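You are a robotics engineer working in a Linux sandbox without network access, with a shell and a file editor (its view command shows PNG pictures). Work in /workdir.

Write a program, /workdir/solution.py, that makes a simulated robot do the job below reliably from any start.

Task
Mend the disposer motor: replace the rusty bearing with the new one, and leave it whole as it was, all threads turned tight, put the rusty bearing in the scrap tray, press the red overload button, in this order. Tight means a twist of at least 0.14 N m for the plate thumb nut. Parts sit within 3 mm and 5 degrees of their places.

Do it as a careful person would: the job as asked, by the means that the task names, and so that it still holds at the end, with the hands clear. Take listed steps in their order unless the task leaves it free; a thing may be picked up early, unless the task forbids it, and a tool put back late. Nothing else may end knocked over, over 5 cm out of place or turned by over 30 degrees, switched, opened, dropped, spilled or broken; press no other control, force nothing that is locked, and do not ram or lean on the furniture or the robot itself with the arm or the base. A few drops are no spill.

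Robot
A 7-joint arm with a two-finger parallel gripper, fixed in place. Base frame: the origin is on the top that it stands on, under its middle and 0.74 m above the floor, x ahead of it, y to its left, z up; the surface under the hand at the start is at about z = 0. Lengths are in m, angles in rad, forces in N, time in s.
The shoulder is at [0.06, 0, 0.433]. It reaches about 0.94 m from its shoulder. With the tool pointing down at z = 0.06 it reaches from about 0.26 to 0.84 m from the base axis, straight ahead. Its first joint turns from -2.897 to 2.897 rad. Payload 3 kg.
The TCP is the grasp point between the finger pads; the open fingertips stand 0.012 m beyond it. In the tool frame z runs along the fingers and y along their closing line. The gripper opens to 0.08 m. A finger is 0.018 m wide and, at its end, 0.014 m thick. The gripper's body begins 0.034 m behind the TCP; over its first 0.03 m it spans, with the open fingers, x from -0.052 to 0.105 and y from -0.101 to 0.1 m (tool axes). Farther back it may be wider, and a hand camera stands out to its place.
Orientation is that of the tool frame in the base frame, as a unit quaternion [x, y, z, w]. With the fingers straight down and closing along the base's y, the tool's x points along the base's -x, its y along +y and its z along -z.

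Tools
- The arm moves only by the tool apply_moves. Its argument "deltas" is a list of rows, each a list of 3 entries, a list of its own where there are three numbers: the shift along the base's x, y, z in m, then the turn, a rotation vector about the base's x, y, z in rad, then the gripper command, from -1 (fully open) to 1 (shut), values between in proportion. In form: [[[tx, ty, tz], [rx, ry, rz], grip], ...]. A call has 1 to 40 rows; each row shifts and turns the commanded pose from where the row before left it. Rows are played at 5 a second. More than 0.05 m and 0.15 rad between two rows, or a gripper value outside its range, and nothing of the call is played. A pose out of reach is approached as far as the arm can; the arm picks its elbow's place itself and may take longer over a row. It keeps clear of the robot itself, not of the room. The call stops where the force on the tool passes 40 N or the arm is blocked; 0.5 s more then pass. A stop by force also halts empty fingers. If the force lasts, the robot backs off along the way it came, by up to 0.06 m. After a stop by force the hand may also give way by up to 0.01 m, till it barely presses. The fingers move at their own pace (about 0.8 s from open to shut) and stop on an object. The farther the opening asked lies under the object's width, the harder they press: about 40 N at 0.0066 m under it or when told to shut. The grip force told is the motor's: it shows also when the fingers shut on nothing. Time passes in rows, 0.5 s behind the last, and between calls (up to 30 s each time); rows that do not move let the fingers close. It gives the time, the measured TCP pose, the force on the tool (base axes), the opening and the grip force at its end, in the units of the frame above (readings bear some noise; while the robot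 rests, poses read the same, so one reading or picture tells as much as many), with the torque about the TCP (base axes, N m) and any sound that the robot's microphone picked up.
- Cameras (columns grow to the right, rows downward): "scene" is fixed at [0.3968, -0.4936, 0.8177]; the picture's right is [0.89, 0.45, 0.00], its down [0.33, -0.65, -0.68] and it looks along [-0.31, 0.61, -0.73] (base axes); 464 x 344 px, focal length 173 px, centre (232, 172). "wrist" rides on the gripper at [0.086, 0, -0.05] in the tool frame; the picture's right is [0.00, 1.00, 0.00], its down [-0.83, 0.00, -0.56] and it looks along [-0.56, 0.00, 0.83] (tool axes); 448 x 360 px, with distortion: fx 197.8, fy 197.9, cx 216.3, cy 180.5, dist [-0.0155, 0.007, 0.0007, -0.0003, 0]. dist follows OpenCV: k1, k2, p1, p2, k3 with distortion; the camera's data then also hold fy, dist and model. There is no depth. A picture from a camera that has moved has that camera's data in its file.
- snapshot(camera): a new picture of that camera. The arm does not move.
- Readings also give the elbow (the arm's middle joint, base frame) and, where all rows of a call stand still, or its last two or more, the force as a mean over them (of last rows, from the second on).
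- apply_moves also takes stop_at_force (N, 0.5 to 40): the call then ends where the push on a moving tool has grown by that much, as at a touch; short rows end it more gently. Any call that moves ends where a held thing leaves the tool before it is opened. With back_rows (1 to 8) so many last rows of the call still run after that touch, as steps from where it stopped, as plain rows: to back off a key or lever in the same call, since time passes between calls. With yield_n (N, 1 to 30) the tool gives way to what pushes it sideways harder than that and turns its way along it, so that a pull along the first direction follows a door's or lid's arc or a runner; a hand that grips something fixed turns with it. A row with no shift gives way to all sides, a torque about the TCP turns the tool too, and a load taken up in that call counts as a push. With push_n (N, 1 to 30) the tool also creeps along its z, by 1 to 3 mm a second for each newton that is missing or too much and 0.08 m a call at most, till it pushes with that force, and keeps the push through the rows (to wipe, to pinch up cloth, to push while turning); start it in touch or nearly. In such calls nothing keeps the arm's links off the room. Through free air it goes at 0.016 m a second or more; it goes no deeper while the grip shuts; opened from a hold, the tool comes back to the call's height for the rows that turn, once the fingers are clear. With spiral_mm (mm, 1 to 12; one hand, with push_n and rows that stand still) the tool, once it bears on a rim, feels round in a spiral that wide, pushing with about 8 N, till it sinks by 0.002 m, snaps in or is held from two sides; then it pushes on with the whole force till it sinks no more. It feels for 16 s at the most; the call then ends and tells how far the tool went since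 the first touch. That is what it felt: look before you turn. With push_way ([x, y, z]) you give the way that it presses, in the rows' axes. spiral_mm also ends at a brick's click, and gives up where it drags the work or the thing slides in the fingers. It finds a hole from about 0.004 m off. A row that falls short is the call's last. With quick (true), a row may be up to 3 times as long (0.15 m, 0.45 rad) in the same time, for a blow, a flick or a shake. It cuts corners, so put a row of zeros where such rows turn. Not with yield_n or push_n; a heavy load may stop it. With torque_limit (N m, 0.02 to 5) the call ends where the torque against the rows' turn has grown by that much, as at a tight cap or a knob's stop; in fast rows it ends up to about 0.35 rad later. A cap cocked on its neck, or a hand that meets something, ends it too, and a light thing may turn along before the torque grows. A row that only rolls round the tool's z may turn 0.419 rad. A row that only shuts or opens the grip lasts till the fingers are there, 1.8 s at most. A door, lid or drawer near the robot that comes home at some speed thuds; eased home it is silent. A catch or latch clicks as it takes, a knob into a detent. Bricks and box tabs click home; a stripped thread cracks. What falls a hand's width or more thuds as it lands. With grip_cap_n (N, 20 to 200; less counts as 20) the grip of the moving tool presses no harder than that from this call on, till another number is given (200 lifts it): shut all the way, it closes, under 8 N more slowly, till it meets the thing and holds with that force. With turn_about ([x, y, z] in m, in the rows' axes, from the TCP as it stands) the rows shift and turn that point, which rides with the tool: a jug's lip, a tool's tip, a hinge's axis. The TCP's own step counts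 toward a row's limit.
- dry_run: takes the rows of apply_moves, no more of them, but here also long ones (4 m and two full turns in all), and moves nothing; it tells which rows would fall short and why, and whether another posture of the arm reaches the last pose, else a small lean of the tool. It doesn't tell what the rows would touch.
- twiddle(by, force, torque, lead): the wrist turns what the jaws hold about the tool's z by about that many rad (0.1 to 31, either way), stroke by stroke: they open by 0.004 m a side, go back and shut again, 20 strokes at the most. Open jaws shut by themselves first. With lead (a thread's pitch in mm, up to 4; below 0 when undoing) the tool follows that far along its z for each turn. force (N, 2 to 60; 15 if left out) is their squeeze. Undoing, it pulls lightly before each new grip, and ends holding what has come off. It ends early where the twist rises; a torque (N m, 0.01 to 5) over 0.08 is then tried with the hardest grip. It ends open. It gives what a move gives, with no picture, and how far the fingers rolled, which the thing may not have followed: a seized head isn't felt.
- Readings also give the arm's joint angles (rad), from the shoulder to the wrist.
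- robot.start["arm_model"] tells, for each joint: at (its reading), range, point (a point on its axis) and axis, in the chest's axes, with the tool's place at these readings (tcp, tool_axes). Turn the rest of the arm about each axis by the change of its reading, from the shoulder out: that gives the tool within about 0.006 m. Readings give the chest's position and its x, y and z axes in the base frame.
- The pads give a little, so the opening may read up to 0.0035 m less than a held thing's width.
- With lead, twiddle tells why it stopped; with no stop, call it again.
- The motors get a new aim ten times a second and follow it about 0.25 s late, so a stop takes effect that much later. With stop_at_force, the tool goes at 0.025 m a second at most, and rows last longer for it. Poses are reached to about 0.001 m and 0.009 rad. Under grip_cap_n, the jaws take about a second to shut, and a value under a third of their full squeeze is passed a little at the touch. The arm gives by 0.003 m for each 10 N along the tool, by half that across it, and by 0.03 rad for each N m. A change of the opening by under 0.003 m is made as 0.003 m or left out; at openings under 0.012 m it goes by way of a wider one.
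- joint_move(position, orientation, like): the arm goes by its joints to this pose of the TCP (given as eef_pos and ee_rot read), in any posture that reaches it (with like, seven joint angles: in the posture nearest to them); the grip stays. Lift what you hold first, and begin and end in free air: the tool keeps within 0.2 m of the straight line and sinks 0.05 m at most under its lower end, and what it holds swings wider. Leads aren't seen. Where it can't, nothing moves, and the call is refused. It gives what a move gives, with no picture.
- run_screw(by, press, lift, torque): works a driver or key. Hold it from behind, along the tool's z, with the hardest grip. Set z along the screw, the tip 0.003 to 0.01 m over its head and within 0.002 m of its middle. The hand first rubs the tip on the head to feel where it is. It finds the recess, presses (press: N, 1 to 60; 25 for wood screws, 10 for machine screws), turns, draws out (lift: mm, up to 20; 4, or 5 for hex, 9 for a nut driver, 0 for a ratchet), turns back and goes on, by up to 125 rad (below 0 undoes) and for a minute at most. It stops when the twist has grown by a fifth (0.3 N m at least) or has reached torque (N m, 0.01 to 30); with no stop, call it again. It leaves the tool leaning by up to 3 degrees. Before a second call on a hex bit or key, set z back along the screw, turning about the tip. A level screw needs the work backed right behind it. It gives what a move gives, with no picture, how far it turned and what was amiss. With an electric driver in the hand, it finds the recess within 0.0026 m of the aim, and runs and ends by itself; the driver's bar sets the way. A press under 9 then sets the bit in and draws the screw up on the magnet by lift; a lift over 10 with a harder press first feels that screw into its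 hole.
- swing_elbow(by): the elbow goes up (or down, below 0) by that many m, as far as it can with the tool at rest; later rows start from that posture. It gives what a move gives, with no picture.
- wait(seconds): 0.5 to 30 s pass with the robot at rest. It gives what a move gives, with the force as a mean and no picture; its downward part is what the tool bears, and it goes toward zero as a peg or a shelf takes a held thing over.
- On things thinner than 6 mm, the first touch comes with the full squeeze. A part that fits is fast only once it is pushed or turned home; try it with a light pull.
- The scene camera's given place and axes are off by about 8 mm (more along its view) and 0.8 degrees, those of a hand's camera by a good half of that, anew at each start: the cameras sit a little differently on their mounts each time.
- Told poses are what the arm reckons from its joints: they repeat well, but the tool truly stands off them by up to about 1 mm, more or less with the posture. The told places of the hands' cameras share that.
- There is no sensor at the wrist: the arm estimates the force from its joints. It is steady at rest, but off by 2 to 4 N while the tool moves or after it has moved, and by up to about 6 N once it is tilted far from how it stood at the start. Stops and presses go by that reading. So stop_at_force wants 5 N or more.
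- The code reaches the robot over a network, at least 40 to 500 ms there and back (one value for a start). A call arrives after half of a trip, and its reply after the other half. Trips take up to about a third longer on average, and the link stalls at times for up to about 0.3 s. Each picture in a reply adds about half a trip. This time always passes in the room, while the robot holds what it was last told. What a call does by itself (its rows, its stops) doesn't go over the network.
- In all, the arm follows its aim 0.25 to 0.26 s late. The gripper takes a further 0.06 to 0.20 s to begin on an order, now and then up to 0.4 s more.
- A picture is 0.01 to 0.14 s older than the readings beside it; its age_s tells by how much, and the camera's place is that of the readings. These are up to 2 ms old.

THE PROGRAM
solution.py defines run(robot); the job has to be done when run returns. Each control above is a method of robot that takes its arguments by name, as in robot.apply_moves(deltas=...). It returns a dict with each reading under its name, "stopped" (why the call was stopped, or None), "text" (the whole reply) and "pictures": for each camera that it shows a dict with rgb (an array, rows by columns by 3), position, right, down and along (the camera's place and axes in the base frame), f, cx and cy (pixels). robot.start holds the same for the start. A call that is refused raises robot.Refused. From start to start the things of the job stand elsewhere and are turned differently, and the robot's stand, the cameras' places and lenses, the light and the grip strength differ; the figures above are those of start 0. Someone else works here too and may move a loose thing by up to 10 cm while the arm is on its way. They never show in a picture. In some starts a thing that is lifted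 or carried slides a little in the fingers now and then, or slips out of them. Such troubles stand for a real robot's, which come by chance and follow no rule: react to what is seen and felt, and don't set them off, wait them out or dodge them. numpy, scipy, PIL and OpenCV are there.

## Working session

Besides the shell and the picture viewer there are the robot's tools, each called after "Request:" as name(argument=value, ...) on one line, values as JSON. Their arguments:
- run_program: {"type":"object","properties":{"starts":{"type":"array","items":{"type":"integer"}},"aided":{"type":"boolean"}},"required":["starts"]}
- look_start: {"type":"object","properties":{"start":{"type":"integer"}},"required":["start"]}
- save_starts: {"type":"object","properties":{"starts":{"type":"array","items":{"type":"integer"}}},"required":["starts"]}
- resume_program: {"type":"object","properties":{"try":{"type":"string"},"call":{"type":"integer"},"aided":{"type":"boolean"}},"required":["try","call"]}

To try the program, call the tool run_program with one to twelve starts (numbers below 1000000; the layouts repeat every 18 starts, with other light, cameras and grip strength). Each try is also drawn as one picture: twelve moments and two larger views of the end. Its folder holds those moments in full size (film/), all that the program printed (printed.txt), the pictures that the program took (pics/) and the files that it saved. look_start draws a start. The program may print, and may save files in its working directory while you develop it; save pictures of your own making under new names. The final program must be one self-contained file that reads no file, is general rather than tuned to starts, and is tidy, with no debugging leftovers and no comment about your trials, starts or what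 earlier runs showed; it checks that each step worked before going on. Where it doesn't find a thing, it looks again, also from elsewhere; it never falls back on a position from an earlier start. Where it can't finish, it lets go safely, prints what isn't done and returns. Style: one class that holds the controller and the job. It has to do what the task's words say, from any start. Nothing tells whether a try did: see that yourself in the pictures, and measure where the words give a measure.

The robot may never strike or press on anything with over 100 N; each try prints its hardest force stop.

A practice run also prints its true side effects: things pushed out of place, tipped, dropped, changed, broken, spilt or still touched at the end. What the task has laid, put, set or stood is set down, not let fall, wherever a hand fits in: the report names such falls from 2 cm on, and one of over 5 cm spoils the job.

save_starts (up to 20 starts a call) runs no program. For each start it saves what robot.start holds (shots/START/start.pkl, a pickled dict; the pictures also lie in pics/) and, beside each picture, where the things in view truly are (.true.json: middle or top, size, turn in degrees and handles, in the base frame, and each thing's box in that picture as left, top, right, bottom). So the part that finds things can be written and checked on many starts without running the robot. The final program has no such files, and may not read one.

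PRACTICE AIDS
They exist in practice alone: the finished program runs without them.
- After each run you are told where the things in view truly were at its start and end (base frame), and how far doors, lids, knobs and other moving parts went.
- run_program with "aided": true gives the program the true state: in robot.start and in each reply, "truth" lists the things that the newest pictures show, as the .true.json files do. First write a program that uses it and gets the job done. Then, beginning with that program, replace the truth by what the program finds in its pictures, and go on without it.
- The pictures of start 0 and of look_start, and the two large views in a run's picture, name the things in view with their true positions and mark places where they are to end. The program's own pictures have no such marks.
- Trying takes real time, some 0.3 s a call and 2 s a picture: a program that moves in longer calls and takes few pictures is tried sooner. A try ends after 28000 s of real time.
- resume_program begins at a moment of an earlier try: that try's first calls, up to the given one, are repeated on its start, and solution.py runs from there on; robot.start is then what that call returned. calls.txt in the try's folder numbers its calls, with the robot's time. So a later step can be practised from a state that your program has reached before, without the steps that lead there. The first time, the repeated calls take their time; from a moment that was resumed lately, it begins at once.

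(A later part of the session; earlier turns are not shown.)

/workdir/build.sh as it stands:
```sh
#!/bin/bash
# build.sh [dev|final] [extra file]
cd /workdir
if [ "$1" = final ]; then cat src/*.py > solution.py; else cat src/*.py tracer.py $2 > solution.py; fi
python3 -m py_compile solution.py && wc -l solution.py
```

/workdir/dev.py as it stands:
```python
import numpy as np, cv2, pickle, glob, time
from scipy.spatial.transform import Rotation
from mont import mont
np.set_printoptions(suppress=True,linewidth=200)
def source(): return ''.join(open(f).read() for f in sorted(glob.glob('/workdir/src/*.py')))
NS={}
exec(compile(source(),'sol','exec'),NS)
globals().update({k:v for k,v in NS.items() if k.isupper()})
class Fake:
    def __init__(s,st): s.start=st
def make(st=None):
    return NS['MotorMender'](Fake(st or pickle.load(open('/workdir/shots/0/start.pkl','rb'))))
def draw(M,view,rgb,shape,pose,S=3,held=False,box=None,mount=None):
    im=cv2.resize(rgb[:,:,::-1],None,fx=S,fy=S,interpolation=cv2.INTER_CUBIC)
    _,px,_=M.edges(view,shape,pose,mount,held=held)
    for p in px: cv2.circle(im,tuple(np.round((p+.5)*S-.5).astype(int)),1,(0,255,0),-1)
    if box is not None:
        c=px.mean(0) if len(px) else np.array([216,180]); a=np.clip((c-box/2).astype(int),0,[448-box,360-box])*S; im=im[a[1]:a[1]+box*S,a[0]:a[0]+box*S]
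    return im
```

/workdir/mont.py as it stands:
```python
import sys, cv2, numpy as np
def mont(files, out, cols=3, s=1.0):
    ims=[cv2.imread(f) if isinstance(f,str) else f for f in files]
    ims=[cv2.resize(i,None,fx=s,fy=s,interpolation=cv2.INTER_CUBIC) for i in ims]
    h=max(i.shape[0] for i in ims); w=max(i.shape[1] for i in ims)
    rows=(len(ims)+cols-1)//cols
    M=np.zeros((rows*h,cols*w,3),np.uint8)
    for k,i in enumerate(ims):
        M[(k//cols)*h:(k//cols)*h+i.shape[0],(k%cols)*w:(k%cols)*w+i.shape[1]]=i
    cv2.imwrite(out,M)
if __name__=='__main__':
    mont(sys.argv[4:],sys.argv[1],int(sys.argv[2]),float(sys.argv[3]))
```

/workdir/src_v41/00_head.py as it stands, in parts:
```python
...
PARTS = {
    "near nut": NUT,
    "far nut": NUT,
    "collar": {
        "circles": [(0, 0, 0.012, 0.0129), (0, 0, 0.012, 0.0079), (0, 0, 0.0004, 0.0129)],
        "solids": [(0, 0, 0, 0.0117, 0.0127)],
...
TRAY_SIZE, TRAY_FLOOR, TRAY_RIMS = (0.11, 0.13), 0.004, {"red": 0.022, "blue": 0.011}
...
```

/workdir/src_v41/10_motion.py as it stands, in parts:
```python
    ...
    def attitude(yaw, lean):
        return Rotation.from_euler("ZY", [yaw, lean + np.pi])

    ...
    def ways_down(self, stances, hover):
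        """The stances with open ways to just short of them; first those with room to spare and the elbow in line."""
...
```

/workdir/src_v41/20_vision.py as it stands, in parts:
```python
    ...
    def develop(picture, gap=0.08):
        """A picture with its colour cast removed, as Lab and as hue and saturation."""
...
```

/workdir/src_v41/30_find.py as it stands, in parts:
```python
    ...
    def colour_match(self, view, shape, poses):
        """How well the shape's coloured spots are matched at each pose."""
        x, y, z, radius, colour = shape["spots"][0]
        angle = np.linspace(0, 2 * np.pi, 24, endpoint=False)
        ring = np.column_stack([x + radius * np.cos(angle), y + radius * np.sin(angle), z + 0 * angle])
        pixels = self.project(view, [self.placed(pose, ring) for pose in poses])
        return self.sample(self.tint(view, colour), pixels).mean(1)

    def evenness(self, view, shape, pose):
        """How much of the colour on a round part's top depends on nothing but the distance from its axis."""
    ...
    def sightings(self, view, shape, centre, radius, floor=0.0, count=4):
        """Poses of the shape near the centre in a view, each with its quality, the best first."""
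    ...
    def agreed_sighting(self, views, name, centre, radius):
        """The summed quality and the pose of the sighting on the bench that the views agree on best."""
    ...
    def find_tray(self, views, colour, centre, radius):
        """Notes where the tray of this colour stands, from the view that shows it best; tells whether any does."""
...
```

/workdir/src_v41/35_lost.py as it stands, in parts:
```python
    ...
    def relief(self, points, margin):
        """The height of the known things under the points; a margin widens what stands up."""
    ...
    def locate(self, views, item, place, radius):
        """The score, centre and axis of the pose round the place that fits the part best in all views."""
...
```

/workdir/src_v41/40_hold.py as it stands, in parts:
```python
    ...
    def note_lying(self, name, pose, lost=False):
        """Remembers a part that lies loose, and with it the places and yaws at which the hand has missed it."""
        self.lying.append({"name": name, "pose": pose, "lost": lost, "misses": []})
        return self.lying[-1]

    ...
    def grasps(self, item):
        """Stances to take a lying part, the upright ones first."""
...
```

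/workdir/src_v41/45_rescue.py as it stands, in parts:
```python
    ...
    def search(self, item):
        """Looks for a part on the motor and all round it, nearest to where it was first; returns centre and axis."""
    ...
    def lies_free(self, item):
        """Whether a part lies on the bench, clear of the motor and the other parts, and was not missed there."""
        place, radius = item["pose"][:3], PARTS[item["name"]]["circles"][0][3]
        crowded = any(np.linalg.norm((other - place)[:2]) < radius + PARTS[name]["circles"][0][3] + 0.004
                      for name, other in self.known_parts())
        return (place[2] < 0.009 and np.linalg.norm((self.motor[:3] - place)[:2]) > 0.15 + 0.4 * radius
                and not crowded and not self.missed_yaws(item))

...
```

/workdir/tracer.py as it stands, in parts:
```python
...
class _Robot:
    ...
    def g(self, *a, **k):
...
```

```bash
cd /workdir && sed -e 's/snap.*/snap/' runs/044_start111/log.txt | cut -c1-330 | awk '{k=$0; sub(/^#[0-9]+ /,"",k); if(k!=p) print; p=k}' | head -90
```

```text
start [0.3374, 0.1359, 0.25] [-0.183, -0.038, 0.642, 2.608, 0.023, 1.143, -0.019] [0.1219, 0.0391, 0.7511] [0.3374     0.1359     0.25       0.45505712 0.5770278 ] clock: 560.5
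eef_pos: [0.3374, 0.1359, 0.25]
ee_rot: [-0.216, 0.934, -0.065, -0.277]
force: [0.3, 1.9, 2.3]
mean force: [0.34, 1.83, 2.29]
torque: [-0.33, -0.09, 0.06]
finger_gap: 0.049
gripper_force: 0.0
joint angles: [-0.183, -0.038, 0.642, 2.608, 0.023, 1.143, -0.019]
elbow: [0.1219, 0.0391, 0.7511]
joints allow a turn about the tool's z of: [2.094, -3.491]
chest position: [0.0002, -0.0001, 0.4331]
chest axes: [[1.0, 0.0, 0.0], [0.0, 1.0, 0.0], [0.0, 0.0, 1.0]]
#1 snap
trays dict_keys(['blue'])
grasps [ 0.2    0.168  0.016  3.7   -0.25 ] [0.2   0.168 0.016 0.9   0.4  ] [0.2   0.168 0.017 0.8   0.55 ] [ 0.201  0.168  0.017 -0.583  0.55 ] [ 0.2    0.168  0.016  3.7   -0.4  ] [ 0.2    0.168  0.016  4.1   -0.4  ] [ 0.2    0.168  0.016  2.6   -0.4  ] [0.201 0.169 0.017 1.1   0.7  ] [ 0.201  0.167  0.017 -0.583  0.7  ]
#2 dry every row is in reach
WAY [ 0.20005268  0.16803291  0.01565358  3.7        -0.25      ] [array([ 0.26167955,  0.24197182,  0.215     ,  3.7       , -0.25      ]), array([ 0.20005268,  0.16803291,  0.09      ,  3.7       , -0.25      ]), array([ 0.20005268,  0.16803291,  0.08065358,  3.7       , -0.25      ])]
#3 dry every row is in reach
WAY [ 0.20005268  0.16803291  0.01565358  3.7        -0.25      ] [array([ 0.35299792,  0.11565992,  0.215     ,  3.7       , -0.25      ]), array([ 0.20005268,  0.16803291,  0.09      ,  3.7       , -0.25      ]), array([ 0.20005268,  0.16803291,  0.08065358,  3.7       , -0.25      ])]
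#4 dry every row is in reach
WAY [ 0.20005268  0.16803291  0.01565358  3.7        -0.25      ] [array([ 0.12098298,  0.30904057,  0.215     ,  3.7       , -0.25      ]), array([ 0.20005268,  0.16803291,  0.09      ,  3.7       , -0.25      ]), array([ 0.20005268,  0.16803291,  0.08065358,  3.7       , -0.25      ])]
#5 dry every row is in reach
WAY [0.20044978 0.16846311 0.01673448 0.8        0.55      ] [array([0.2617122, 0.2419446, 0.215    , 0.8      , 0.55     ]), array([0.20044978, 0.16846311, 0.215     , 0.8       , 0.55      ]), array([0.20044978, 0.16846311, 0.08173448, 0.8       , 0.55      ])]
#6 dry every row is in reach
WAY [0.20044978 0.16846311 0.01673448 0.8        0.55      ] [array([0.2617122, 0.2419446, 0.215    , 0.8      , 0.55     ]), array([0.20044978, 0.16846311, 0.16      , 0.8       , 0.55      ]), array([0.20044978, 0.16846311, 0.08173448, 0.8       , 0.55      ])]
#7 dry every row is in reach
WAY [0.20044978 0.16846311 0.01673448 0.8        0.55      ] [array([0.2617122, 0.2419446, 0.215    , 0.8      , 0.55     ]), array([0.20044978, 0.16846311, 0.12      , 0.8       , 0.55      ]), array([0.20044978, 0.16846311, 0.08173448, 0.8       , 0.55      ])]
#8 dry every row is in reach
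WAY [0.20044978 0.16846311 0.01673448 0.8        0.55      ] [array([0.2617122, 0.2419446, 0.215    , 0.8      , 0.55     ]), array([0.20044978, 0.16846311, 0.09      , 0.8       , 0.55      ]), array([0.20044978, 0.16846311, 0.08173448, 0.8       , 0.55      ])]
#9 dry every row is in reach
WAY [0.20044978 0.16846311 0.01673448 0.8        0.55      ] [array([0.35301353, 0.11562038, 0.215     , 0.8       , 0.55      ]), array([0.20044978, 0.16846311, 0.16      , 0.8       , 0.55      ]), array([0.20044978, 0.16846311, 0.08173448, 0.8       , 0.55      ])]
#10 dry every row is in reach
WAY [0.20044978 0.16846311 0.01673448 0.8        0.55      ] [array([0.35301353, 0.11562038, 0.215     , 0.8       , 0.55      ]), array([0.20044978, 0.16846311, 0.12      , 0.8       , 0.55      ]), array([0.20044978, 0.16846311, 0.08173448, 0.8       , 0.55      ])]
#11 dry every row is in reach
WAY [0.20044978 0.16846311 0.01673448 0.8        0.55      ] [array([0.35301353, 0.11562038, 0.215     , 0.8       , 0.55      ]), array([0.20044978, 0.16846311, 0.09      , 0.8       , 0.55      ]), array([0.20044978, 0.16846311, 0.08173448, 0.8       , 0.55      ])]
#12 dry every row is in reach
WAY [0.20044978 0.16846311 0.01673448 0.8        0.55      ] [array([0.12102469, 0.30903234, 0.215     , 0.8       , 0.55      ]), array([0.20044978, 0.16846311, 0.16      , 0.8       , 0.55      ]), array([0.20044978, 0.16846311, 0.08173448, 0.8       , 0.55      ])]
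#13 dry every row is in reach
WAY [0.20044978 0.16846311 0.01673448 0.8        0.55      ] [array([0.12102469, 0.30903234, 0.215     , 0.8       , 0.55      ]), array([0.20044978, 0.16846311, 0.12      , 0.8       , 0.55      ]), array([0.20044978, 0.16846311, 0.08173448, 0.8       , 0.55      ])]
#14 dry every row is in reach
WAY [0.20044978 0.16846311 0.01673448 0.8        0.55      ] [array([0.12102469, 0.30903234, 0.215     , 0.8       , 0.55      ]), array([0.20044978, 0.16846311, 0.09      , 0.8       , 0.55      ]), array([0.20044978, 0.16846311, 0.08173448, 0.8       , 0.55      ])]
#15 dry every row is in reach
WAY [ 0.20021366  0.16813348  0.0163575   3.7        -0.4       ] [array([ 0.26174505,  0.24191721,  0.215     ,  3.7       , -0.4       ]), array([ 0.20021366,  0.16813348,  0.215     ,  3.7       , -0.4       ]), array([ 0.20021366,  0.16813348,  0.0813575 ,  3.7       , -0.4       ])]
#16 dry every row is in reach
WAY [ 0.20021366  0.16813348  0.0163575   3.7        -0.4       ] [array([ 0.26174505,  0.24191721,  0.215     ,  3.7       , -0.4       ]), array([ 0.20021366,  0.16813348,  0.16      ,  3.7       , -0.4       ]), array([ 0.20021366,  0.16813348,  0.0813575 ,  3.7       , -0.4       ])]
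#17 dry every row is in reach
WAY [ 0.20021366  0.16813348  0.0163575   3.7        -0.4       ] [array([ 0.26174505,  0.24191721,  0.215     ,  3.7       , -0.4       ]), array([ 0.20021366,  0.16813348,  0.12      ,  3.7       , -0.4       ]), array([ 0.20021366,  0.16813348,  0.0813575 ,  3.7       , -0.4       ])]
#18 dry every row is in reach
WAY [ 0.20021366  0.16813348  0.0163575   3.7        -0.4       ] [array([ 0.26174505,  0.24191721,  0.215     ,  3.7       , -0.4       ]), array([ 0.20021366,  0.16813348,  0.09      ,  3.7       , -0.4       ]), array([ 0.20021366,  0.16813348,  0.0813575 ,  3.7       , -0.4       ])]
#19 dry every row is in reach
WAY [ 0.20021366  0.16813348  0.0163575   3.7        -0.4       ] [array([ 0.35302922,  0.11558059,  0.215     ,  3.7       , -0.4       ]), array([ 0.20021366,  0.16813348,  0.16      ,  3.7       , -0.4       ]), array([ 0.20021366,  0.16813348,  0.0813575 ,  3.7       , -0.4       ])]
#20 dry every row is in reach
WAY [ 0.20021366  0.16813348  0.0163575   3.7        -0.4       ] [array([ 0.35302922,  0.11558059,  0.215     ,  3.7       , -0.4       ]), array([ 0.20021366,  0.16813348,  0.12      ,  3.7       , -0.4       ]), array([ 0.20021366,  0.16813348,  0.0813575 ,  3.7       , -0.4       ])]
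#21 dry every row is in reach
WAY [ 0.20021366  0.16813348  0.0163575   3.7        -0.4       ] [array([ 0.35302922,  0.11558059,  0.215     ,  3.7       , -0.4       ]), array([ 0.20021366,  0.16813348,  0.09      ,  3.7       , -0.4       ]), array([ 0.20021366,  0.16813348,  0.0813575 ,  3.7       , -0.4       ])]
#22 dry every row is in reach
WAY [ 0.20021366  0.16813348  0.0163575   3.7        -0.4       ] [array([ 0.12106665,  0.30902405,  0.215     ,  3.7       , -0.4       ]), array([ 0.20021366,  0.16813348,  0.16      ,  3.7       , -0.4       ]), array([ 0.20021366,  0.16813348,  0.0813575 ,  3.7       , -0.4       ])]
#23 dry every row is in reach
WAY [ 0.20021366  0.16813348  0.0163575   3.7        -0.4       ] [array([ 0.12106665,  0.30902405,  0.215     ,  3.7       , -0.4       ]), array([ 0.20021366,  0.16813348,  0.12      ,  3.7       , -0.4       ]), array([ 0.20021366,  0.16813348,  0.0813575 ,  3.7       , -0.4       ])]
#24 dry every row is in reach
WAY [ 0.20021366  0.16813348  0.0163575   3.7        -0.4       ] [array([ 0.12106665,  0.30902405,  0.215     ,  3.7       , -0.4       ]), array([ 0.20021366,  0.16813348,  0.09      ,  3.7       , -0.4       ]), array([ 0.20021366,  0.16813348,  0.0813575 ,  3.7       , -0.4       ])]
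#25 dry every row is in reach
WAY [ 0.20109008  0.16728084  0.01677607 -0.58318531  0.7       ] [array([ 0.26308967,  0.2407895 ,  0.215     , -0.58318531,  0.7       ]), array([ 0.20109008,  0.16728084,  0.16      , -0.58318531,  0.7       ]), array([ 0.20109008,  0.16728084,  0.08177607, -0.58318531,  0.7       ])]
#26 dry every row is in reach
WAY [ 0.20109008  0.16728084  0.01677607 -0.58318531  0.7       ] [array([ 0.26308967,  0.2407895 ,  0.215     , -0.58318531,  0.7       ]), array([ 0.20109008,  0.16728084,  0.12      , -0.58318531,  0.7       ]), array([ 0.20109008,  0.16728084,  0.08177607, -0.58318531,  0.7       ])]
#27 dry every row is in reach
WAY [ 0.20109008  0.16728084  0.01677607 -0.58318531  0.7       ] [array([ 0.26308967,  0.2407895 ,  0.215     , -0.58318531,  0.7       ]), array([ 0.20109008,  0.16728084,  0.09      , -0.58318531,  0.7       ]), array([ 0.20109008,  0.16728084,  0.08177607, -0.58318531,  0.7       ])]
#28 dry every row is in reach
WAY [ 0.20109008  0.16728084  0.01677607 -0.58318531  0.7       ] [array([ 0.35366859,  0.11394629,  0.215     , -0.58318531,  0.7       ]), array([ 0.20109008,  0.16728084,  0.16      , -0.58318531,  0.7       ]), array([ 0.20109008,  0.16728084,  0.08177607, -0.58318531,  0.7       ])]
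#29 dry every row is in reach
WAY [ 0.20109008  0.16728084  0.01677607 -0.58318531  0.7       ] [array([ 0.35366859,  0.11394629,  0.215     , -0.58318531,  0.7       ]), array([ 0.20109008,  0.16728084,  0.12      , -0.58318531,  0.7       ]), array([ 0.20109008,  0.16728084,  0.08177607, -0.58318531,  0.7       ])]
#30 dry every row is in reach
WAY [ 0.20109008  0.16728084  0.01677607 -0.58318531  0.7       ] [array([ 0.35366859,  0.11394629,  0.215     , -0.58318531,  0.7       ]), array([ 0.20109008,  0.16728084,  0.09      , -0.58318531,  0.7       ]), array([ 0.20109008,  0.16728084,  0.08177607, -0.58318531,  0.7       ])]
#31 dry every row is in reach
WAY [ 0.20109008  0.16728084  0.01677607 -0.58318531  0.7       ] [array([ 0.12278732,  0.30867904,  0.215     , -0.58318531,  0.7       ]), array([ 0.20109008,  0.16728084,  0.16      , -0.58318531,  0.7       ]), array([ 0.20109008,  0.16728084,  0.08177607, -0.58318531,  0.7       ])]
#32 dry every row is in reach
WAY [ 0.20109008  0.16728084  0.01677607 -0.58318531  0.7       ] [array([ 0.12278732,  0.30867904,  0.215     , -0.58318531,  0.7       ]), array([ 0.20109008,  0.16728084,  0.12      , -0.58318531,  0.7       ]), array([ 0.20109008,  0.16728084,  0.08177607, -0.58318531,  0.7       ])]
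#33 dry every row is in reach
WAY [ 0.20109008  0.16728084  0.01677607 -0.58318531  0.7       ] [array([ 0.12278732,  0.30867904,  0.215     , -0.58318531,  0.7       ]), array([ 0.20109008,  0.16728084,  0.09      , -0.58318531,  0.7       ]), array([ 0.20109008,  0.16728084,  0.08177607, -0.58318531,  0.7       ])]
#34 dry would fall short: row 32, 33, 34, 35, 36, 37, 38 (row 32: the arm would meet the robot's body; short by 0.011 m and 0.0 rad; another posture of the arm reaches the last pose)
#35 dry would fall short: row 34, 35, 36 (row 34: joint 3, 7 at its end (1 is at the shoulder); short by 0.021 m and 0.0 rad; another posture of the arm reaches the last pose)
#36 dry every row is in reach
WAY [ 0.20005268  0.16803291  0.01565358  3.7        -0.25      ] [array([ 0.26167955,  0.24197182,  0.215     ,  3.7       , -0.25      ]), array([ 0.20005268,  0.16803291,  0.12      ,  3.7       , -0.25      ]), array([ 0.20005268,  0.16803291,  0.08065358,  3.7       , -0.25      ])]
#37 dry would fall short: row 32, 33, 34 (row 32: joint 3, 7 at its end (1 is at the shoulder); short by 0.021 m and 0.0 rad; another posture of the arm reaches the last pose)
#38 dry every row is in reach
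WAY [ 0.20005268  0.16803291  0.01565358  3.7        -0.25      ] [array([ 0.35299792,  0.11565992,  0.215     ,  3.7       , -0.25      ]), array([ 0.20005268,  0.16803291,  0.12      ,  3.7       , -0.25      ]), array([ 0.20005268,  0.16803291,  0.08065358,  3.7       , -0.25      ])]
#39 dry would fall short: row 36, 37, 38 (row 36: joint 3, 7 at its end (1 is at the shoulder); short by 0.021 m and 0.0 rad; another posture of the arm reaches the last pose)
#40 dry every row is in reach
WAY [ 0.20005268  0.16803291  0.01565358  3.7        -0.25      ] [array([ 0.12098298,  0.30904057,  0.215     ,  3.7       , -0.25      ]), array([ 0.20005268,  0.16803291,  0.12      ,  3.7       , -0.25      ]), array([ 0.20005268,  0.16803291,  0.08065358,  3.7       , -0.25      ])]
```

```bash
cd /workdir && tail -1 runs/042_start111/log.txt; grep -n "agreed\|> search\|locate" runs/042_start111/log.txt | cut -c1-200; cat > rp.py <<'E'
from dev import *
import json
def load(run,n,gap):
    d=json.load(open(f'/workdir/runs/{run}/pics/{n:03d}_wrist.json'))
    d['rgb']=cv2.imread(f'/workdir/runs/{run}/pics/{n:03d}_wrist.png')[:,:,::-1].copy()
    v=NS['MotorMender'].develop(d,gap); v['rgb']=d['rgb']; return v
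def mount(run):
    l=open(f'/workdir/runs/{run}/log.txt').read().strip().split('\n')[-1]
    return np.array([float(x) for x in l.split('[')[1].strip(']').split()])
E
cat > t50.py <<'E'
from rp import *
M=make(); M.mount=mount('042_start111'); M.calibrated=True
M.motor=np.array([0.48,0.2215,0,-0.07,0,0]); M.fitted={}
sh=PARTS['new bearing']
item=M.note_lying('new bearing',np.array([0.219,0.144,0.004,0,0,0]),lost=True)
item['misses'].append((np.array([0.219,0.144,0.0095]),0.6))
for ns in ((3,6,8),(25,27,29),(32,34,36),(328,330,332),(335,337,339),(363,365,367)):
    vs=[load('041_start111',n,0.08) for n in ns]
    for v in vs:
        out=[]
        for q,p in M.sightings(v,sh,np.array([0.219,0.144]),0.25,count=10):
            out.append((round(q,2),np.round(p[:3],3),round(float(M.colour_match(v,sh,[p])[0]),2),round(M.evenness(v,sh,p),2)))
        print(ns,out)
    for c in TRAY_RIMS: M.find_tray(vs,c,np.array([0.219,0.144]),0.15)
    a=M.agreed_sighting(vs,'new bearing',np.array([0.219,0.144]),0.25); print('agreed',a,'relief',M.relief(a[1],0.006))
    print('locate',M.locate(vs,item,np.array([0.219,0.144]),0.17))
E
python3 t50.py
```

```text
mount [-0.0014 0.0001 0.0097 0.0073 0.0019 0.0042]
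36: < agreed_sighting (0.4503,[0.2142 0.1427 -0.0007 0.0000 0.0000 0.0000])
37: > search {name:new bearing,pose:[0.2685 0.1085 0.0000 0.0000 0.0000 0.0000],lost:True,misses:()}
48:  < agreed_sighting (0.7837,[0.2164 0.1452 0.0005 0.0000 0.0000 0.0000])
49:  < locate (0.3055,[0.2694 0.1066 0.0067],[-0.0203 0.1752 0.9843])
59:  < agreed_sighting (0,[0.0000 0.0000 0.0000 0.0000 0.0000 0.0000])
60:  < locate (0.123,[0.4039 0.1787 0.1533],[-0.9592 -0.2796 0.0409])
70:  < agreed_sighting (1.984,[0.2164 0.1417 0.0006 0.0000 0.0000 0.0000])
(3, 6, 8) []
(3, 6, 8) [(np.float32(0.45), array([ 0.214,  0.143, -0.001]), 0.37, 0.83)]
(3, 6, 8) []
agreed (np.float32(0.44893485), array([ 0.21405415,  0.14282514, -0.00060853,  0.        ,  0.        ,  0.        ])) relief 0.0
locate (np.float64(0.279550521555682), array([0.26744923, 0.10696524, 0.01016718]), array([0.25991979, 0.3091268 , 0.91481273]))
(25, 27, 29) []
(25, 27, 29) [(np.float32(0.71), array([0.216, 0.144, 0.001]), 0.32, 0.95)]
(25, 27, 29) [(0.78, array([0.217, 0.145, 0.   ]), 0.89, 0.97)]
agreed (np.float32(1.4914587), array([0.21664061, 0.14522687, 0.0003708 , 0.        , 0.        , 0.        ])) relief 0.0
locate (np.float64(0.3004455216046836), array([0.26936321, 0.10672824, 0.01044124]), array([-0.04223705,  0.15898162,  0.98637765]))
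(32, 34, 36) []
(32, 34, 36) []
(32, 34, 36) [(0.76, array([0.217, 0.145, 0.   ]), 0.81, 0.97)]
agreed (0.7644230723381042, array([0.2165329 , 0.14508352, 0.00011528, 0.        , 0.        , 0.        ])) relief 0.0
locate (np.float64(0.2932488496316088), array([0.26872584, 0.10655128, 0.00605938]), array([-0.00198752,  0.14216324,  0.98984123]))
(328, 330, 332) []
(328, 330, 332) [(np.float32(0.73), array([0.199, 0.168, 0.001]), 0.28, 0.96)]
(328, 330, 332) [(0.83, array([0.198, 0.168, 0.001]), 0.73, 0.91)]
agreed (np.float32(1.5512515), array([0.1981015 , 0.16849588, 0.00066075, 0.        , 0.        , 0.        ])) relief 0.0
locate (np.float64(0.32177738784000626), array([0.26739953, 0.10668199, 0.00897108]), array([-0.1745194 ,  0.27929103,  0.94421369]))
(335, 337, 339) [(np.float32(0.75), array([0.198, 0.167, 0.001]), 0.35, 0.96)]
(335, 337, 339) [(np.float32(0.59), array([0.197, 0.168, 0.001]), 0.36, 0.92)]
(335, 337, 339) [(0.73, array([0.198, 0.169, 0.001]), 0.9, 0.95)]
agreed (np.float32(2.058105), array([0.19849111, 0.1671208 , 0.00142933, 0.        , 0.        , 0.        ])) relief 0.0
locate (np.float64(0.302511332197922), array([0.26803398, 0.10754022, 0.00902301]), array([-0.05849839,  0.28278771,  0.95739702]))
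(363, 365, 367) []
(363, 365, 367) []
(363, 365, 367) []
agreed (0, array([0., 0., 0., 0., 0., 0.])) relief 0.0
locate (np.float64(0.3286948009198697), array([0.26736095, 0.10732213, 0.01012559]), array([-0.24925136,  0.31174214,  0.91689181]))
```

```bash
cd /workdir && cat > t51.py <<'E'
from rp import *
M=make(); M.mount=mount('042_start111'); M.calibrated=True
M.motor=np.array([0.48,0.2215,0,-0.07,0,0]); M.fitted={}
M.aim=np.array([0.3374,0.1359,0.25,0.455,0.577]); M.aim_turn=M.attitude(*M.aim[3:])
item=M.note_lying('new bearing',np.array([0.219,0.144,0.004,0,0,0]),lost=True)
item['misses'].append((np.array([0.219,0.144,0.0095]),0.6))
for ns in ((328,330,332),(335,337,339)):
    vs=[load('041_start111',n,0.08) for n in ns]
    for c in TRAY_RIMS: M.find_tray(vs,c,np.array([0.219,0.144]),0.15)
    print(M.trays['blue']['middle'],M.trays['blue']['sides'])
for p in ((0.2,0.168),(0.1985,0.1671),(0.198,0.168),(0.197,0.167)):
    item['pose']=np.r_[p,0,0,0,0]; item['lost']=False
    print(p,M.lies_free(item),[np.round(g[3:],2).tolist() for g in M.grasps(item)])
    n=[0]
    def reach(path): n[0]+=1; print('   ',np.round(path[-1][3:],2),end=''); return False
    M.reachable=reach
    list(M.ways_down(M.grasps(item),0.065)); print('\n',n)
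E
python3 t51.py | cut -c1-900
```

```text
[0.21733187 0.14304443] [[ 0.00366038 -0.10981132]
 [ 0.1299223   0.00433078]]
[0.21699134 0.14329386] [[ 0.00323941 -0.11014003]
 [ 0.13053416  0.00383922]]
(0.2, 0.168) False [[1.0, 0.55], [4.1, -0.4], [1.0, 0.7]]
    [1.  0.7]    [1.  0.7]    [1.  0.7]    [1.  0.7]    [1.  0.7]    [1.  0.7]    [1.  0.7]    [1.  0.7]    [1.  0.7]    [1.  0.7]    [1.  0.7]    [1.  0.7]    [1.  0.7]    [1.  0.7]    [1.  0.7]    [1.  0.7]    [1.  0.7]    [1.  0.7]    [1.  0.7]    [1.  0.7]
 [20]
(0.1985, 0.1671) False [[0.9, 0.4], [0.9, 0.55], [1.1, 0.7]]
    [0.9  0.55]    [0.9  0.55]    [0.9  0.55]    [0.9  0.55]    [0.9  0.55]    [0.9  0.55]    [0.9  0.55]    [0.9  0.55]    [0.9  0.55]    [0.9  0.55]    [0.9  0.55]    [0.9  0.55]    [0.9  0.55]    [0.9  0.55]    [0.9  0.55]    [0.9  0.55]    [0.9  0.55]    [0.9  0.55]    [0.9  0.55]    [0.9  0.55]
 [20]
(0.198, 0.168) False [[0.9, 0.4], [0.9, 0.55], [1.1, 0.7]]
    [0.9  0.55]    [0.9  0.55]    [0.9  0.55]    [0.9  0.55]    [0.9  0.55]    [0.9  0.55]    [0.9  0.55]    [0.9  0.55]    [0.9  0.55]    [0.9  0.55]    [0.9  0.55]    [0.9  0.55]    [0.9  0.55]    [0.9  0.55]    [0.9  0.55]    [0.9  0.55]    [0.9  0.55]    [0.9  0.55]    [0.9  0.55]    [0.9  0.55]
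 [20]
(0.197, 0.167) False [[0.9, 0.55], [4.0, -0.4], [1.1, 0.7]]

 [0]
```

```bash
cd /workdir && cat > t52.py <<'E'
import glob,re,numpy as np
rows=[]
for f in sorted(glob.glob('runs/0[234]*/log.txt')):
    if int(f[5:8])<22: continue
    L=open(f).read().split('\n')
    for i,l in enumerate(L):
        m=re.search(r'< go_down \[([^\]]*)\]',l)
        if not m: continue
        s=np.array(m.group(1).split(),float)
        r=np.hypot(s[0]-.06,s[1]); az=np.arctan2(s[1],s[0]-.06)
        if r>0.29: continue
        J=[]; ev=''
        for l2 in L[i+1:i+70]:
            if 'go_down' in l2: break
            j=re.search(r'p=\[([^\]]*)\].* j=\[([^\]]*)\]',l2)
            if j:
                p=np.array(j.group(1).split(),float); q=np.array(j.group(2).split(','),float); J.append((p[2],q))
                if 'hardest press' in l2: ev='P'+re.search(r'so far: (\d+)',l2).group(1)
                if 'out of reach' in l2: ev+='R'
                if p[2]>0.2: break
        if len(J)<3: continue
        low=min(J,key=lambda t:t[0])[1]; up=J[-1][1]
        d=(s[3]-az+np.pi)%(2*np.pi)-np.pi
        rows.append((round(abs(s[4]*np.sin(d)),2),round(s[4]*np.cos(d),2),round(r,3),round(az,2),round(d,2),s[4],low[1:6].tolist(),up[2:6].tolist(),ev,f[5:-8]))
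for r in sorted(rows):
    if r[0]>0.05 or abs(r[6][3])>0.9 or r[8]: print(*r)
print(len(rows))
E
python3 t52.py | cut -c1-150
```

```text
0.0 -0.0 0.209 0.54 2.26 0.0 [-1.2, 2.4, 2.8, 2.3, 0.9] [1.5, 2.9, 1.2, 0.7]  024_start44
0.0 -0.0 0.209 0.54 2.26 0.0 [-1.2, 2.4, 2.8, 2.3, 1.0] [1.5, 2.9, 1.2, 0.7]  028_start8
0.0 -0.0 0.209 0.55 2.25 0.0 [-1.2, 2.4, 2.8, 2.3, 0.9] [1.5, 2.9, 1.2, 0.7]  027_start8
0.0 -0.0 0.214 0.74 1.96 0.0 [-1.1, 2.5, 2.8, 2.3, 0.8] [1.4, 2.9, 1.0, 0.6]  028_start3
0.0 -0.0 0.214 0.74 1.96 0.0 [-1.0, 2.5, 2.8, 2.3, 0.8] [1.4, 2.9, 1.0, 0.6]  027_start3
0.0 -0.0 0.215 0.42 2.08 0.0 [-1.1, 2.4, 2.8, 2.3, 0.9] [1.5, 2.9, 1.3, 0.8]  024_start37
0.0 -0.0 0.215 0.43 2.07 0.0 [-1.1, 2.4, 2.8, 2.3, 0.8] [1.5, 2.9, 1.2, 0.8]  028_start1
0.0 0.0 0.216 0.41 0.29 0.0 [-0.9, 2.6, 2.7, 2.3, 0.6] [1.3, 2.9, 0.9, 0.5]  023_start1
0.0 0.0 0.216 0.75 -0.15 0.0 [-0.8, 2.5, 2.8, 2.2, 0.5] [2.8, 3.0, 1.6, 0.0] RRRRRR 023_start3
0.0 0.0 0.225 0.26 1.17 0.0 [-0.9, 2.6, 2.7, 2.2, 0.6] [1.3, 2.9, 0.9, 0.5]  027_start8
0.0 0.0 0.245 0.24 0.86 0.0 [1.0, -0.7, 2.7, 2.2, 0.6] [-1.8, 2.9, 1.0, 0.6]  029_start9
0.0 0.0 0.245 0.25 0.85 0.0 [-1.0, 2.5, 2.7, 2.2, 0.7] [1.4, 2.9, 1.0, 0.6]  024_start45
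0.0 0.0 0.259 0.54 0.86 0.0 [-1.0, 2.4, 2.7, 2.1, 0.7] [1.5, 2.9, 1.1, 0.7]  023_start7
0.0 0.0 0.26 0.54 0.86 0.0 [-0.9, 2.6, 2.6, 2.1, 0.5] [1.3, 2.9, 0.9, 0.5]  024_start43
0.0 0.0 0.26 0.54 0.86 0.0 [-0.9, 2.6, 2.6, 2.1, 0.5] [1.4, 3.0, 1.0, 0.5]  028_start7
0.0 0.0 0.263 0.47 0.83 0.0 [-0.9, 2.6, 2.6, 2.1, 0.5] [1.3, 2.9, 0.9, 0.5]  028_start15
0.0 0.0 0.268 0.48 -1.26 0.0 [-0.9, 2.6, 2.6, 2.1, 0.5] [1.3, 2.9, 0.9, 0.5]  023_start15
0.0 0.0 0.278 0.48 0.72 0.0 [-0.8, 2.6, 2.6, 2.0, 0.5] [1.3, 2.9, 0.9, 0.5]  023_start15
0.0 0.0 0.283 1.81 0.19 0.0 [0.6, -0.4, 2.8, -0.7, -0.4] [0.7, 3.0, -0.4, 0.1] RRRRR 023_start6
0.0 0.0 0.289 2.0 -0.7 0.0 [0.8, 0.7, 2.7, -1.9, 0.5] [0.7, 3.0, -0.5, 0.1] RRRRRR 023_start4
0.01 0.25 0.224 0.64 0.06 0.25 [-0.8, 2.7, 2.7, 1.7, 0.4] [1.4, 2.8, 0.6, 0.8]  027_start0
0.01 0.25 0.225 0.65 0.05 0.25 [-0.8, 2.6, 2.7, 1.7, 0.5] [1.5, 2.8, 0.7, 0.8]  029_start0
0.01 0.4 0.248 1.59 3.11 -0.4 [0.7, 0.4, 2.6, -1.1, 0.4] [1.4, 2.7, 0.1, 0.9]  024_start38
0.01 0.4 0.248 1.59 3.11 -0.4 [0.8, 0.5, 2.6, -1.2, 0.5] [1.6, 2.7, -0.3, 0.9]  034_start56
0.02 0.25 0.214 0.42 0.08 0.25 [0.7, -0.2, 2.7, -1.6, -0.1] [0.8, 2.8, 0.1, 0.7]  033_start55
0.02 0.25 0.215 0.43 0.07 0.25 [-0.8, 2.7, 2.7, 1.7, 0.5] [1.4, 2.8, 0.7, 0.8]  029_start1
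0.02 0.25 0.23 0.64 0.06 0.25 [0.7, -0.0, 2.7, -1.5, 0.1] [0.9, 2.8, 0.2, 0.7]  033_start54
0.02 0.4 0.183 0.54 0.06 0.4 [-0.8, 2.4, 2.8, 1.5, 0.7] [1.5, 3.0, 0.9, 0.9] RRR 023_start12
0.02 0.4 0.208 0.55 0.05 0.4 [-0.9, 2.6, 2.7, 1.4, 0.6] [1.6, 2.7, 0.6, 1.0]  031_start8
0.03 0.12 0.286 1.83 2.87 -0.12 [0.8, 0.3, 2.6, -1.7, 0.2] [2.0, 2.9, -0.6, 0.6]  024_start47
0.03 0.12 0.287 1.82 2.88 -0.12 [0.8, 0.3, 2.6, -1.7, 0.2] [1.9, 2.9, -0.5, 0.6]  033_start65
0.03 0.12 0.287 1.82 2.88 -0.12 [0.8, 0.3, 2.6, -1.7, 0.2] [2.0, 2.9, -0.6, 0.6]  034_start65
0.04 0.25 0.209 0.54 0.16 0.25 [-0.9, 2.6, 2.7, 1.8, 0.6] [1.5, 2.8, 0.7, 0.8]  029_start8
0.04 0.25 0.214 0.74 2.96 -0.25 [0.7, -0.0, 2.7, -1.6, 0.0] [1.2, 2.8, 0.4, 0.7]  031_start3
0.05 0.11 0.288 1.99 2.71 -0.12 [0.8, -0.2, 2.4, -2.1, -0.2] [-0.5, 2.4, -2.8, -0.6] R 034_start58
0.06 0.11 0.212 0.84 2.66 -0.12 [0.8, 0.4, 2.9, 0.5, -0.5] [-0.4, 2.9, -0.0, 0.5]  034_start64
0.06 0.11 0.244 0.24 2.66 -0.12 [0.8, -0.3, 2.8, -0.7, -0.4] [1.1, 2.9, 0.6, 0.6]  033_start63
0.06 0.4 0.209 0.55 0.15 0.4 [0.7, -0.0, 2.8, 0.1, 0.1] [-0.9, 2.7, -0.1, 0.8]  032_start8
0.06 0.4 0.209 0.55 0.15 0.4 [0.7, 0.2, 2.7, -1.2, 0.3] [1.1, 2.7, 0.0, 0.8]  033_start62
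0.06 0.4 0.21 0.55 0.15 0.4 [0.7, -0.1, 2.8, -0.7, 0.1] [0.4, 2.7, -0.1, 0.8]  038_start80
0.07 0.1 0.245 0.24 2.56 -0.12 [0.7, 0.0, 2.9, -0.1, -0.3] [0.7, 2.9, 0.4, 0.5]  031_start9
0.07 0.1 0.265 0.46 2.54 -0.12 [0.8, -0.0, 2.4, -2.5, -0.1] [-0.4, 2.4, -2.8, -0.6]  035_start69
0.07 0.24 0.213 0.85 0.29 0.25 [-0.5, 2.8, 2.9, 1.4, 0.2] [1.2, 2.8, 0.5, 0.9]  027_start3
0.07 0.24 0.215 0.73 2.87 -0.25 [0.7, -0.1, 2.8, -0.6, -0.2] [1.0, 2.8, 0.3, 0.7]  033_start57
0.07 0.24 0.215 0.73 2.87 -0.25 [0.7, 0.1, 2.9, 0.1, -0.2] [0.2, 2.8, 0.1, 0.7]  034_start57
0.07 0.55 0.165 0.52 -0.12 0.55 [-1.1, 2.4, 2.7, 1.5, 1.0] [1.7, 2.6, 0.8, 1.3]  029_start12
0.07 0.55 0.165 0.52 -0.12 0.55 [0.7, 0.1, 2.8, -0.8, 0.3] [0.8, 2.6, -0.0, 1.0]  034_start66
0.07 0.55 0.165 0.52 -0.12 0.55 [0.7, 0.1, 2.8, -0.4, 0.2] [0.5, 2.6, 0.0, 1.0]  031_start12
0.07 0.55 0.165 0.52 -0.12 0.55 [0.7, 0.2, 2.8, -1.0, 0.3] [1.1, 2.6, -0.1, 1.0]  038_start84
0.07 0.55 0.165 0.53 -0.13 0.55 [0.8, -0.5, 2.7, 1.4, 0.7] [-1.4, 2.6, 0.5, 1.1]  028_start12
0.07 0.55 0.166 0.52 -0.12 0.55 [-0.9, 2.6, 2.7, 1.4, 0.7] [1.7, 2.6, 0.6, 1.2]  026_start12
0.08 0.08 0.212 0.75 2.35 -0.12 [-1.1, 2.4, 2.8, 2.2, 1.0] [1.4, 2.9, 1.0, 0.8]  024_start39
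0.08 0.7 0.248 1.59 0.11 0.7 [-0.7, 2.8, 2.5, 0.4, 0.7] [2.4, 2.5, 0.1, 1.2]  029_start2
0.08 0.7 0.252 1.06 0.12 0.7 [0.7, 0.3, 2.6, -0.6, 0.7] [0.7, 2.5, -0.2, 1.2]  038_start85
0.09 0.23 0.211 0.84 2.76 -0.25 [0.7, 0.3, 2.8, 0.7, -0.2] [-0.5, 2.8, 0.0, 0.6]  038_start82
0.09 0.23 0.212 0.83 2.77 -0.25 [0.7, 0.3, 2.8, 0.7, -0.2] [-0.6, 2.8, 0.0, 0.6]  031_start10
0.09 0.23 0.213 0.84 2.76 -0.25 [0.7, 0.1, 2.7, -1.7, 0.1] [1.9, 2.8, -0.3, 0.7]  033_start64
0.1 0.07 0.221 0.91 2.19 -0.12 [-1.0, 2.4, 2.8, 2.1, 0.9] [1.4, 2.9, 1.0, 0.7]  024_start49
0.1 0.23 0.21 0.83 2.75 -0.25 [0.8, 0.4, 2.9, 0.6, -0.3] [-0.6, 2.8, 0.0, 0.6]  027_start3
0.1 0.23 0.288 1.99 2.71 -0.25 [1.1, 0.8, 2.6, -1.6, 0.8] [1.6, 2.8, -1.0, 1.0]  035_start58
0.1 0.69 0.243 1.65 0.15 0.7 [0.7, 0.1, 2.5, -0.3, 0.6] [0.3, 2.5, -0.1, 1.2]  024_start42
0.11 -0.04 0.26 0.53 1.27 -0.12 [-0.8, 2.6, 2.7, 2.2, 0.6] [2.8, 3.0, 0.2, 0.3]  029_start7
0.11 0.03 0.259 0.53 1.87 -0.12 [0.8, 0.3, 2.8, 0.2, -0.4] [1.0, 2.9, 0.8, 0.5]  033_start61
0.11 0.03 0.259 0.54 1.86 -0.12 [0.8, -0.1, 2.8, -0.4, -0.4] [1.9, 2.9, -0.6, 0.5]  038_start79
0.11 0.05 0.211 0.83 1.97 -0.12 [-1.0, 2.4, 2.8, 2.2, 0.9] [1.4, 2.9, 1.0, 0.7]  024_start46
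0.11 0.05 0.211 0.83 1.97 -0.12 [-1.0, 2.4, 2.8, 2.2, 0.9] [1.4, 2.9, 1.0, 0.7]  027_start10
0.11 0.05 0.211 0.83 1.97 -0.12 [-1.0, 2.4, 2.8, 2.2, 0.9] [1.4, 2.9, 1.1, 0.7]  028_start10
0.11 0.22 0.255 1.64 0.46 0.25 [0.4, -0.1, 2.8, -1.0, 0.1] [0.4, 2.8, -0.0, 0.8]  023_start6
0.11 0.22 0.286 2.01 2.69 -0.25 [0.9, 0.6, 2.6, -1.5, 0.5] [1.6, 2.8, -0.8, 0.8]  027_start4
0.11 0.22 0.286 2.01 2.69 -0.25 [0.9, 0.6, 2.6, -1.5, 0.5] [1.6, 2.8, -0.7, 0.8]  031_start4
0.11 0.23 0.285 2.0 2.7 -0.25 [0.9, 0.6, 2.6, -1.5, 0.5] [1.6, 2.8, -0.8, 0.8]  038_start76
0.11 0.23 0.287 2.01 2.69 -0.25 [0.9, 0.6, 2.6, -1.5, 0.5] [1.6, 2.8, -0.8, 0.8]  029_start4
0.12 -0.0 0.266 0.46 1.54 -0.12 [0.9, 0.5, 2.8, 0.6, -0.5] [0.6, 3.0, 0.6, 0.4]  038_start87
0.12 0.01 0.264 0.47 1.63 -0.12 [0.9, 0.6, 2.8, 0.8, -0.5] [0.4, 3.0, 0.5, 0.4]  032_start15
0.12 0.01 0.265 0.47 1.63 -0.12 [0.8, 0.4, 2.8, 0.5, -0.5] [0.7, 3.0, 0.6, 0.4]  034_start69
0.12 0.02 0.26 0.54 1.76 -0.12 [0.8, 0.3, 2.8, 0.3, -0.4] [0.9, 2.9, 0.7, 0.5]  032_start7
0.12 0.02 0.26 0.54 1.76 -0.12 [0.8, 0.3, 2.8, 0.3, -0.4] [1.0, 2.9, 0.7, 0.5]  031_start7
0.14 0.37 0.289 1.64 0.36 0.4 [0.7, 0.3, 2.6, -1.0, 0.5] [0.9, 2.7, -0.1, 0.8]  035_start78
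0.15 0.2 0.222 0.91 2.49 -0.25 [0.8, 0.4, 2.8, 0.8, -0.2] [0.1, 2.8, 0.3, 0.6]  031_start13
0.15 0.2 0.222 0.91 2.49 -0.25 [0.8, 0.5, 2.8, 0.9, -0.2] [0.0, 2.9, 0.3, 0.6]  032_start13
0.15 0.2 0.223 0.91 2.49 -0.25 [0.8, 0.5, 2.8, 1.0, -0.2] [0.0, 2.9, 0.3, 0.6]  035_start67
0.15 0.2 0.223 0.92 2.48 -0.25 [0.7, 0.3, 2.9, 0.3, -0.2] [0.5, 2.8, 0.4, 0.7]  034_start67
0.17 0.18 0.223 0.91 2.39 -0.25 [0.8, -0.3, 2.7, -1.2, -0.3] [1.8, 2.9, -0.4, 0.6]  042_start103
0.18 0.52 0.251 1.58 0.32 0.55 [0.8, 0.5, 2.6, -1.1, 0.7] [1.2, 2.6, -0.4, 1.0]  033_start59
0.19 0.16 0.221 0.92 2.28 -0.25 [-1.0, 2.4, 2.7, 2.0, 1.0] [1.4, 2.8, 0.9, 0.9]  028_start13
0.19 0.16 0.222 0.91 2.29 -0.25 [0.8, 0.5, 2.8, 0.7, -0.3] [0.4, 2.9, 0.4, 0.6]  029_start13
0.2 0.34 0.213 0.74 -0.54 0.4 [0.7, 0.2, 2.8, 0.6, 0.1] [0.1, 2.7, 0.2, 0.8]  038_start75
0.2 0.51 0.25 1.58 -0.38 0.55 [0.7, 0.4, 2.6, -0.5, 0.4] [1.1, 2.6, 0.1, 1.0]  035_start77
0.21 0.14 0.222 0.95 2.15 -0.25 [0.8, 0.6, 2.8, 0.8, -0.3] [0.5, 2.9, 0.5, 0.6]  029_start14
0.21 0.14 0.222 0.96 2.14 -0.25 [-1.0, 2.4, 2.7, 2.0, 1.0] [1.4, 2.8, 1.0, 0.9]  027_start14
0.22 0.12 0.213 0.74 2.06 -0.25 [-1.0, 2.4, 2.8, 2.0, 1.0] [1.5, 2.8, 1.1, 1.0]  029_start3
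0.24 0.49 0.221 0.96 -0.46 0.55 [0.7, 0.2, 2.7, -0.0, 0.3] [0.5, 2.6, 0.2, 1.0]  035_start68
0.25 0.05 0.289 1.61 1.39 0.25 [0.5, 0.1, 2.7, -1.6, 0.3] [0.2, 2.9, -0.3, 0.6]  038_start88
0.28 0.29 0.212 0.44 0.76 0.4 [0.7, -0.1, 2.7, -1.3, 0.2] [0.4, 2.7, -0.1, 0.8]  032_start1
0.31 0.26 0.216 0.42 0.88 0.4 [0.7, -0.2, 2.7, -1.4, 0.2] [0.4, 2.7, -0.1, 0.8]  038_start73
0.34 0.2 0.209 0.55 -1.04 0.4 [0.8, 0.5, 2.8, 1.1, -0.1] [0.3, 2.8, 0.5, 0.7]  038_start80
0.36 0.41 0.205 0.72 -0.72 0.55 [0.7, 0.3, 2.8, 0.2, 0.2] [0.6, 2.7, 0.3, 0.9]  035_start72
0.4 0.38 0.165 0.52 -0.8 0.55 [0.7, 0.2, 2.8, 1.1, 0.2] [-0.0, 2.7, 0.4, 0.9]  035_start66
118
```

```bash
cd /workdir && cat > t53.py <<'E'
from dev import *
st=pickle.load(open('/workdir/shots/0/start.pkl','rb')); m=st['arm_model']
def fk(q):
    p=np.array(m['tcp']); R=Rotation.from_matrix(np.transpose(m['tool_axes']))
    for a,at,pv,ax in list(zip(q,m['at'],m['point'],m['axis']))[::-1]:
        t=Rotation.from_rotvec((a-at)*np.array(ax)); p=pv+t.apply(p-pv); R=t*R
    return p+(0,0,0.433),R
q0=np.array([0.822,0.176,-0.141,2.628,-2.852,-0.571,0.267]); home=np.array([0.4,0.1,0,2.3,0,0.8,-2.89])
print(fk(q0)[0],fk(q0)[1].as_quat(),fk(home)[0])
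for name,path in (('direct',[q0,home]),('lifted',[q0,np.r_[0.4,-0.2,0,2.1,q0[4:]],np.r_[0.4,-0.2,0,2.1,home[4:]],home]),('2',[q0,np.r_[0.4,-0.3,0,2.3,q0[4:]],np.r_[0.4,-0.3,0,2.3,home[4:]],home])):
    print(name)
    for a,b in zip(path,path[1:]):
        print('  ',*[np.round(fk(q)[0],2) for q in np.linspace(a,b,6)])
        print('     tilt',*[np.round(np.arccos(-fk(q)[1].as_matrix()[2,2]),2) for q in np.linspace(a,b,6)])
E
python3 t53.py; grep -h "REFUSED\|joint t=" runs/0[34]*/log.txt | wc -l; grep -B3 -h "joint t=" runs/03[3-9]*/log.txt runs/04*/log.txt | grep "swing" | sed -e 's/.*p=\(\[[^]]*\]\).*j=\(\[[^]]*\]\).*/\1 \2/' | awk 'NR%6==0' | head -40
```

```text
[0.19730316 0.17321013 0.21541791] [-0.98946233 -0.07506883  0.12366904 -0.0059108 ] [0.52948609 0.19851613 0.30010267]
direct
   [0.2  0.17 0.22] [0.28 0.29 0.22] [0.41 0.33 0.25] [0.51 0.29 0.28] [0.55 0.22 0.29] [0.53 0.2  0.3 ]
     tilt 0.25 0.3 0.5 0.53 0.34 0.06
lifted
   [0.2  0.17 0.22] [0.26 0.21 0.25] [0.32 0.23 0.29] [0.38 0.24 0.35] [0.43 0.24 0.42] [0.47 0.23 0.5 ]
     tilt 0.25 0.15 0.21 0.36 0.53 0.7
   [0.47 0.23 0.5 ] [0.52 0.31 0.57] [0.57 0.32 0.63] [0.62 0.27 0.65] [0.63 0.22 0.62] [0.59 0.22 0.56]
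     tilt 0.7 1.06 1.24 1.15 0.82 0.44
   [0.59 0.22 0.56] [0.59 0.22 0.51] [0.58 0.22 0.45] [0.57 0.21 0.4 ] [0.55 0.21 0.35] [0.53 0.2  0.3 ]
     tilt 0.44 0.34 0.24 0.14 0.04 0.06
2
   [0.2  0.17 0.22] [0.25 0.2  0.25] [0.3  0.21 0.29] [0.34 0.22 0.34] [0.38 0.22 0.4 ] [0.42 0.21 0.46]
     tilt 0.25 0.15 0.19 0.31 0.46 0.61
   [0.42 0.21 0.46] [0.47 0.29 0.52] [0.53 0.3  0.58] [0.58 0.25 0.59] [0.58 0.21 0.56] [0.54 0.2  0.51]
     tilt 0.61 0.96 1.14 1.05 0.73 0.34
   [0.54 0.2  0.51] [0.54 0.2  0.47] [0.55 0.21 0.43] [0.54 0.2  0.38] [0.54 0.2  0.34] [0.53 0.2  0.3 ]
     tilt 0.34 0.26 0.18 0.1 0.02 0.06
115
[0.3981 0.1503 0.2151] [-0.7,-0.1,1.2,2.8,0.3,0.4,-1.7]
[0.4206 0.1150 0.2155] [-1.0,-0.1,1.3,2.8,0.2,0.4,-1.8]
[0.3370 0.2699 0.2153] [1.9,-0.0,-1.2,2.8,-0.0,0.4,-0.8]
[0.3336 0.1291 0.2493] [-0.7,-0.1,1.1,2.6,0.1,1.1,-0.1]
[0.3485 0.3049 0.2894] [-1.5,-0.2,2.3,2.2,0.2,1.3,-0.1]
```

```bash
cd /workdir && cat > e12.py <<'E'


def experiment(M):
    m = _pk.load(open('/workdir/shots/103/start.pkl', 'rb'))['arm_model'] if 'arm_model' not in M.robot.start else M.robot.start['arm_model']
    def fk(q):
        p = np.array(m['tcp']); R = Rotation.from_matrix(np.transpose(m['tool_axes']))
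        for a, at, pv, ax in list(zip(q, m['at'], m['point'], m['axis']))[::-1]:
            t = Rotation.from_rotvec((a - at) * np.array(ax)); p = pv + t.apply(p - pv); R = t * R
        return p + (0, 0, 0.433), R
    M.gap = 0
    q0 = np.array(M.state["joint angles"]); home = np.array([0.4, 0.1, 0, 2.3, 0, 0.8, -2.89])
    for q in [home] + list(np.linspace(q0, home, 6)[1:]):
        p, R = fk(q)
        try:
            M.state = M.robot.joint_move(position=p.tolist(), orientation=R.as_quat().tolist(), like=q.tolist())
            print("ok", np.round(q, 2), np.round(M.state["joint angles"], 2), M.state["eef_pos"], M.state["stopped"])
            if q is home: break
        except M.robot.Refused as e:
            print("refused", np.round(q, 2), e)
E
python3 - <<'E'
import pickle
m=pickle.load(open('/workdir/shots/0/start.pkl','rb'))['arm_model']
s=open('/workdir/e12.py').read()
import re
s=re.sub(r"    m = _pk.*\n","    m = M.robot.start.get('arm_model') or %r\n"%m,s)
open('/workdir/e12.py','w').write(s)
E
./build.sh dev e12.py
```

```text
1836 solution.py
```

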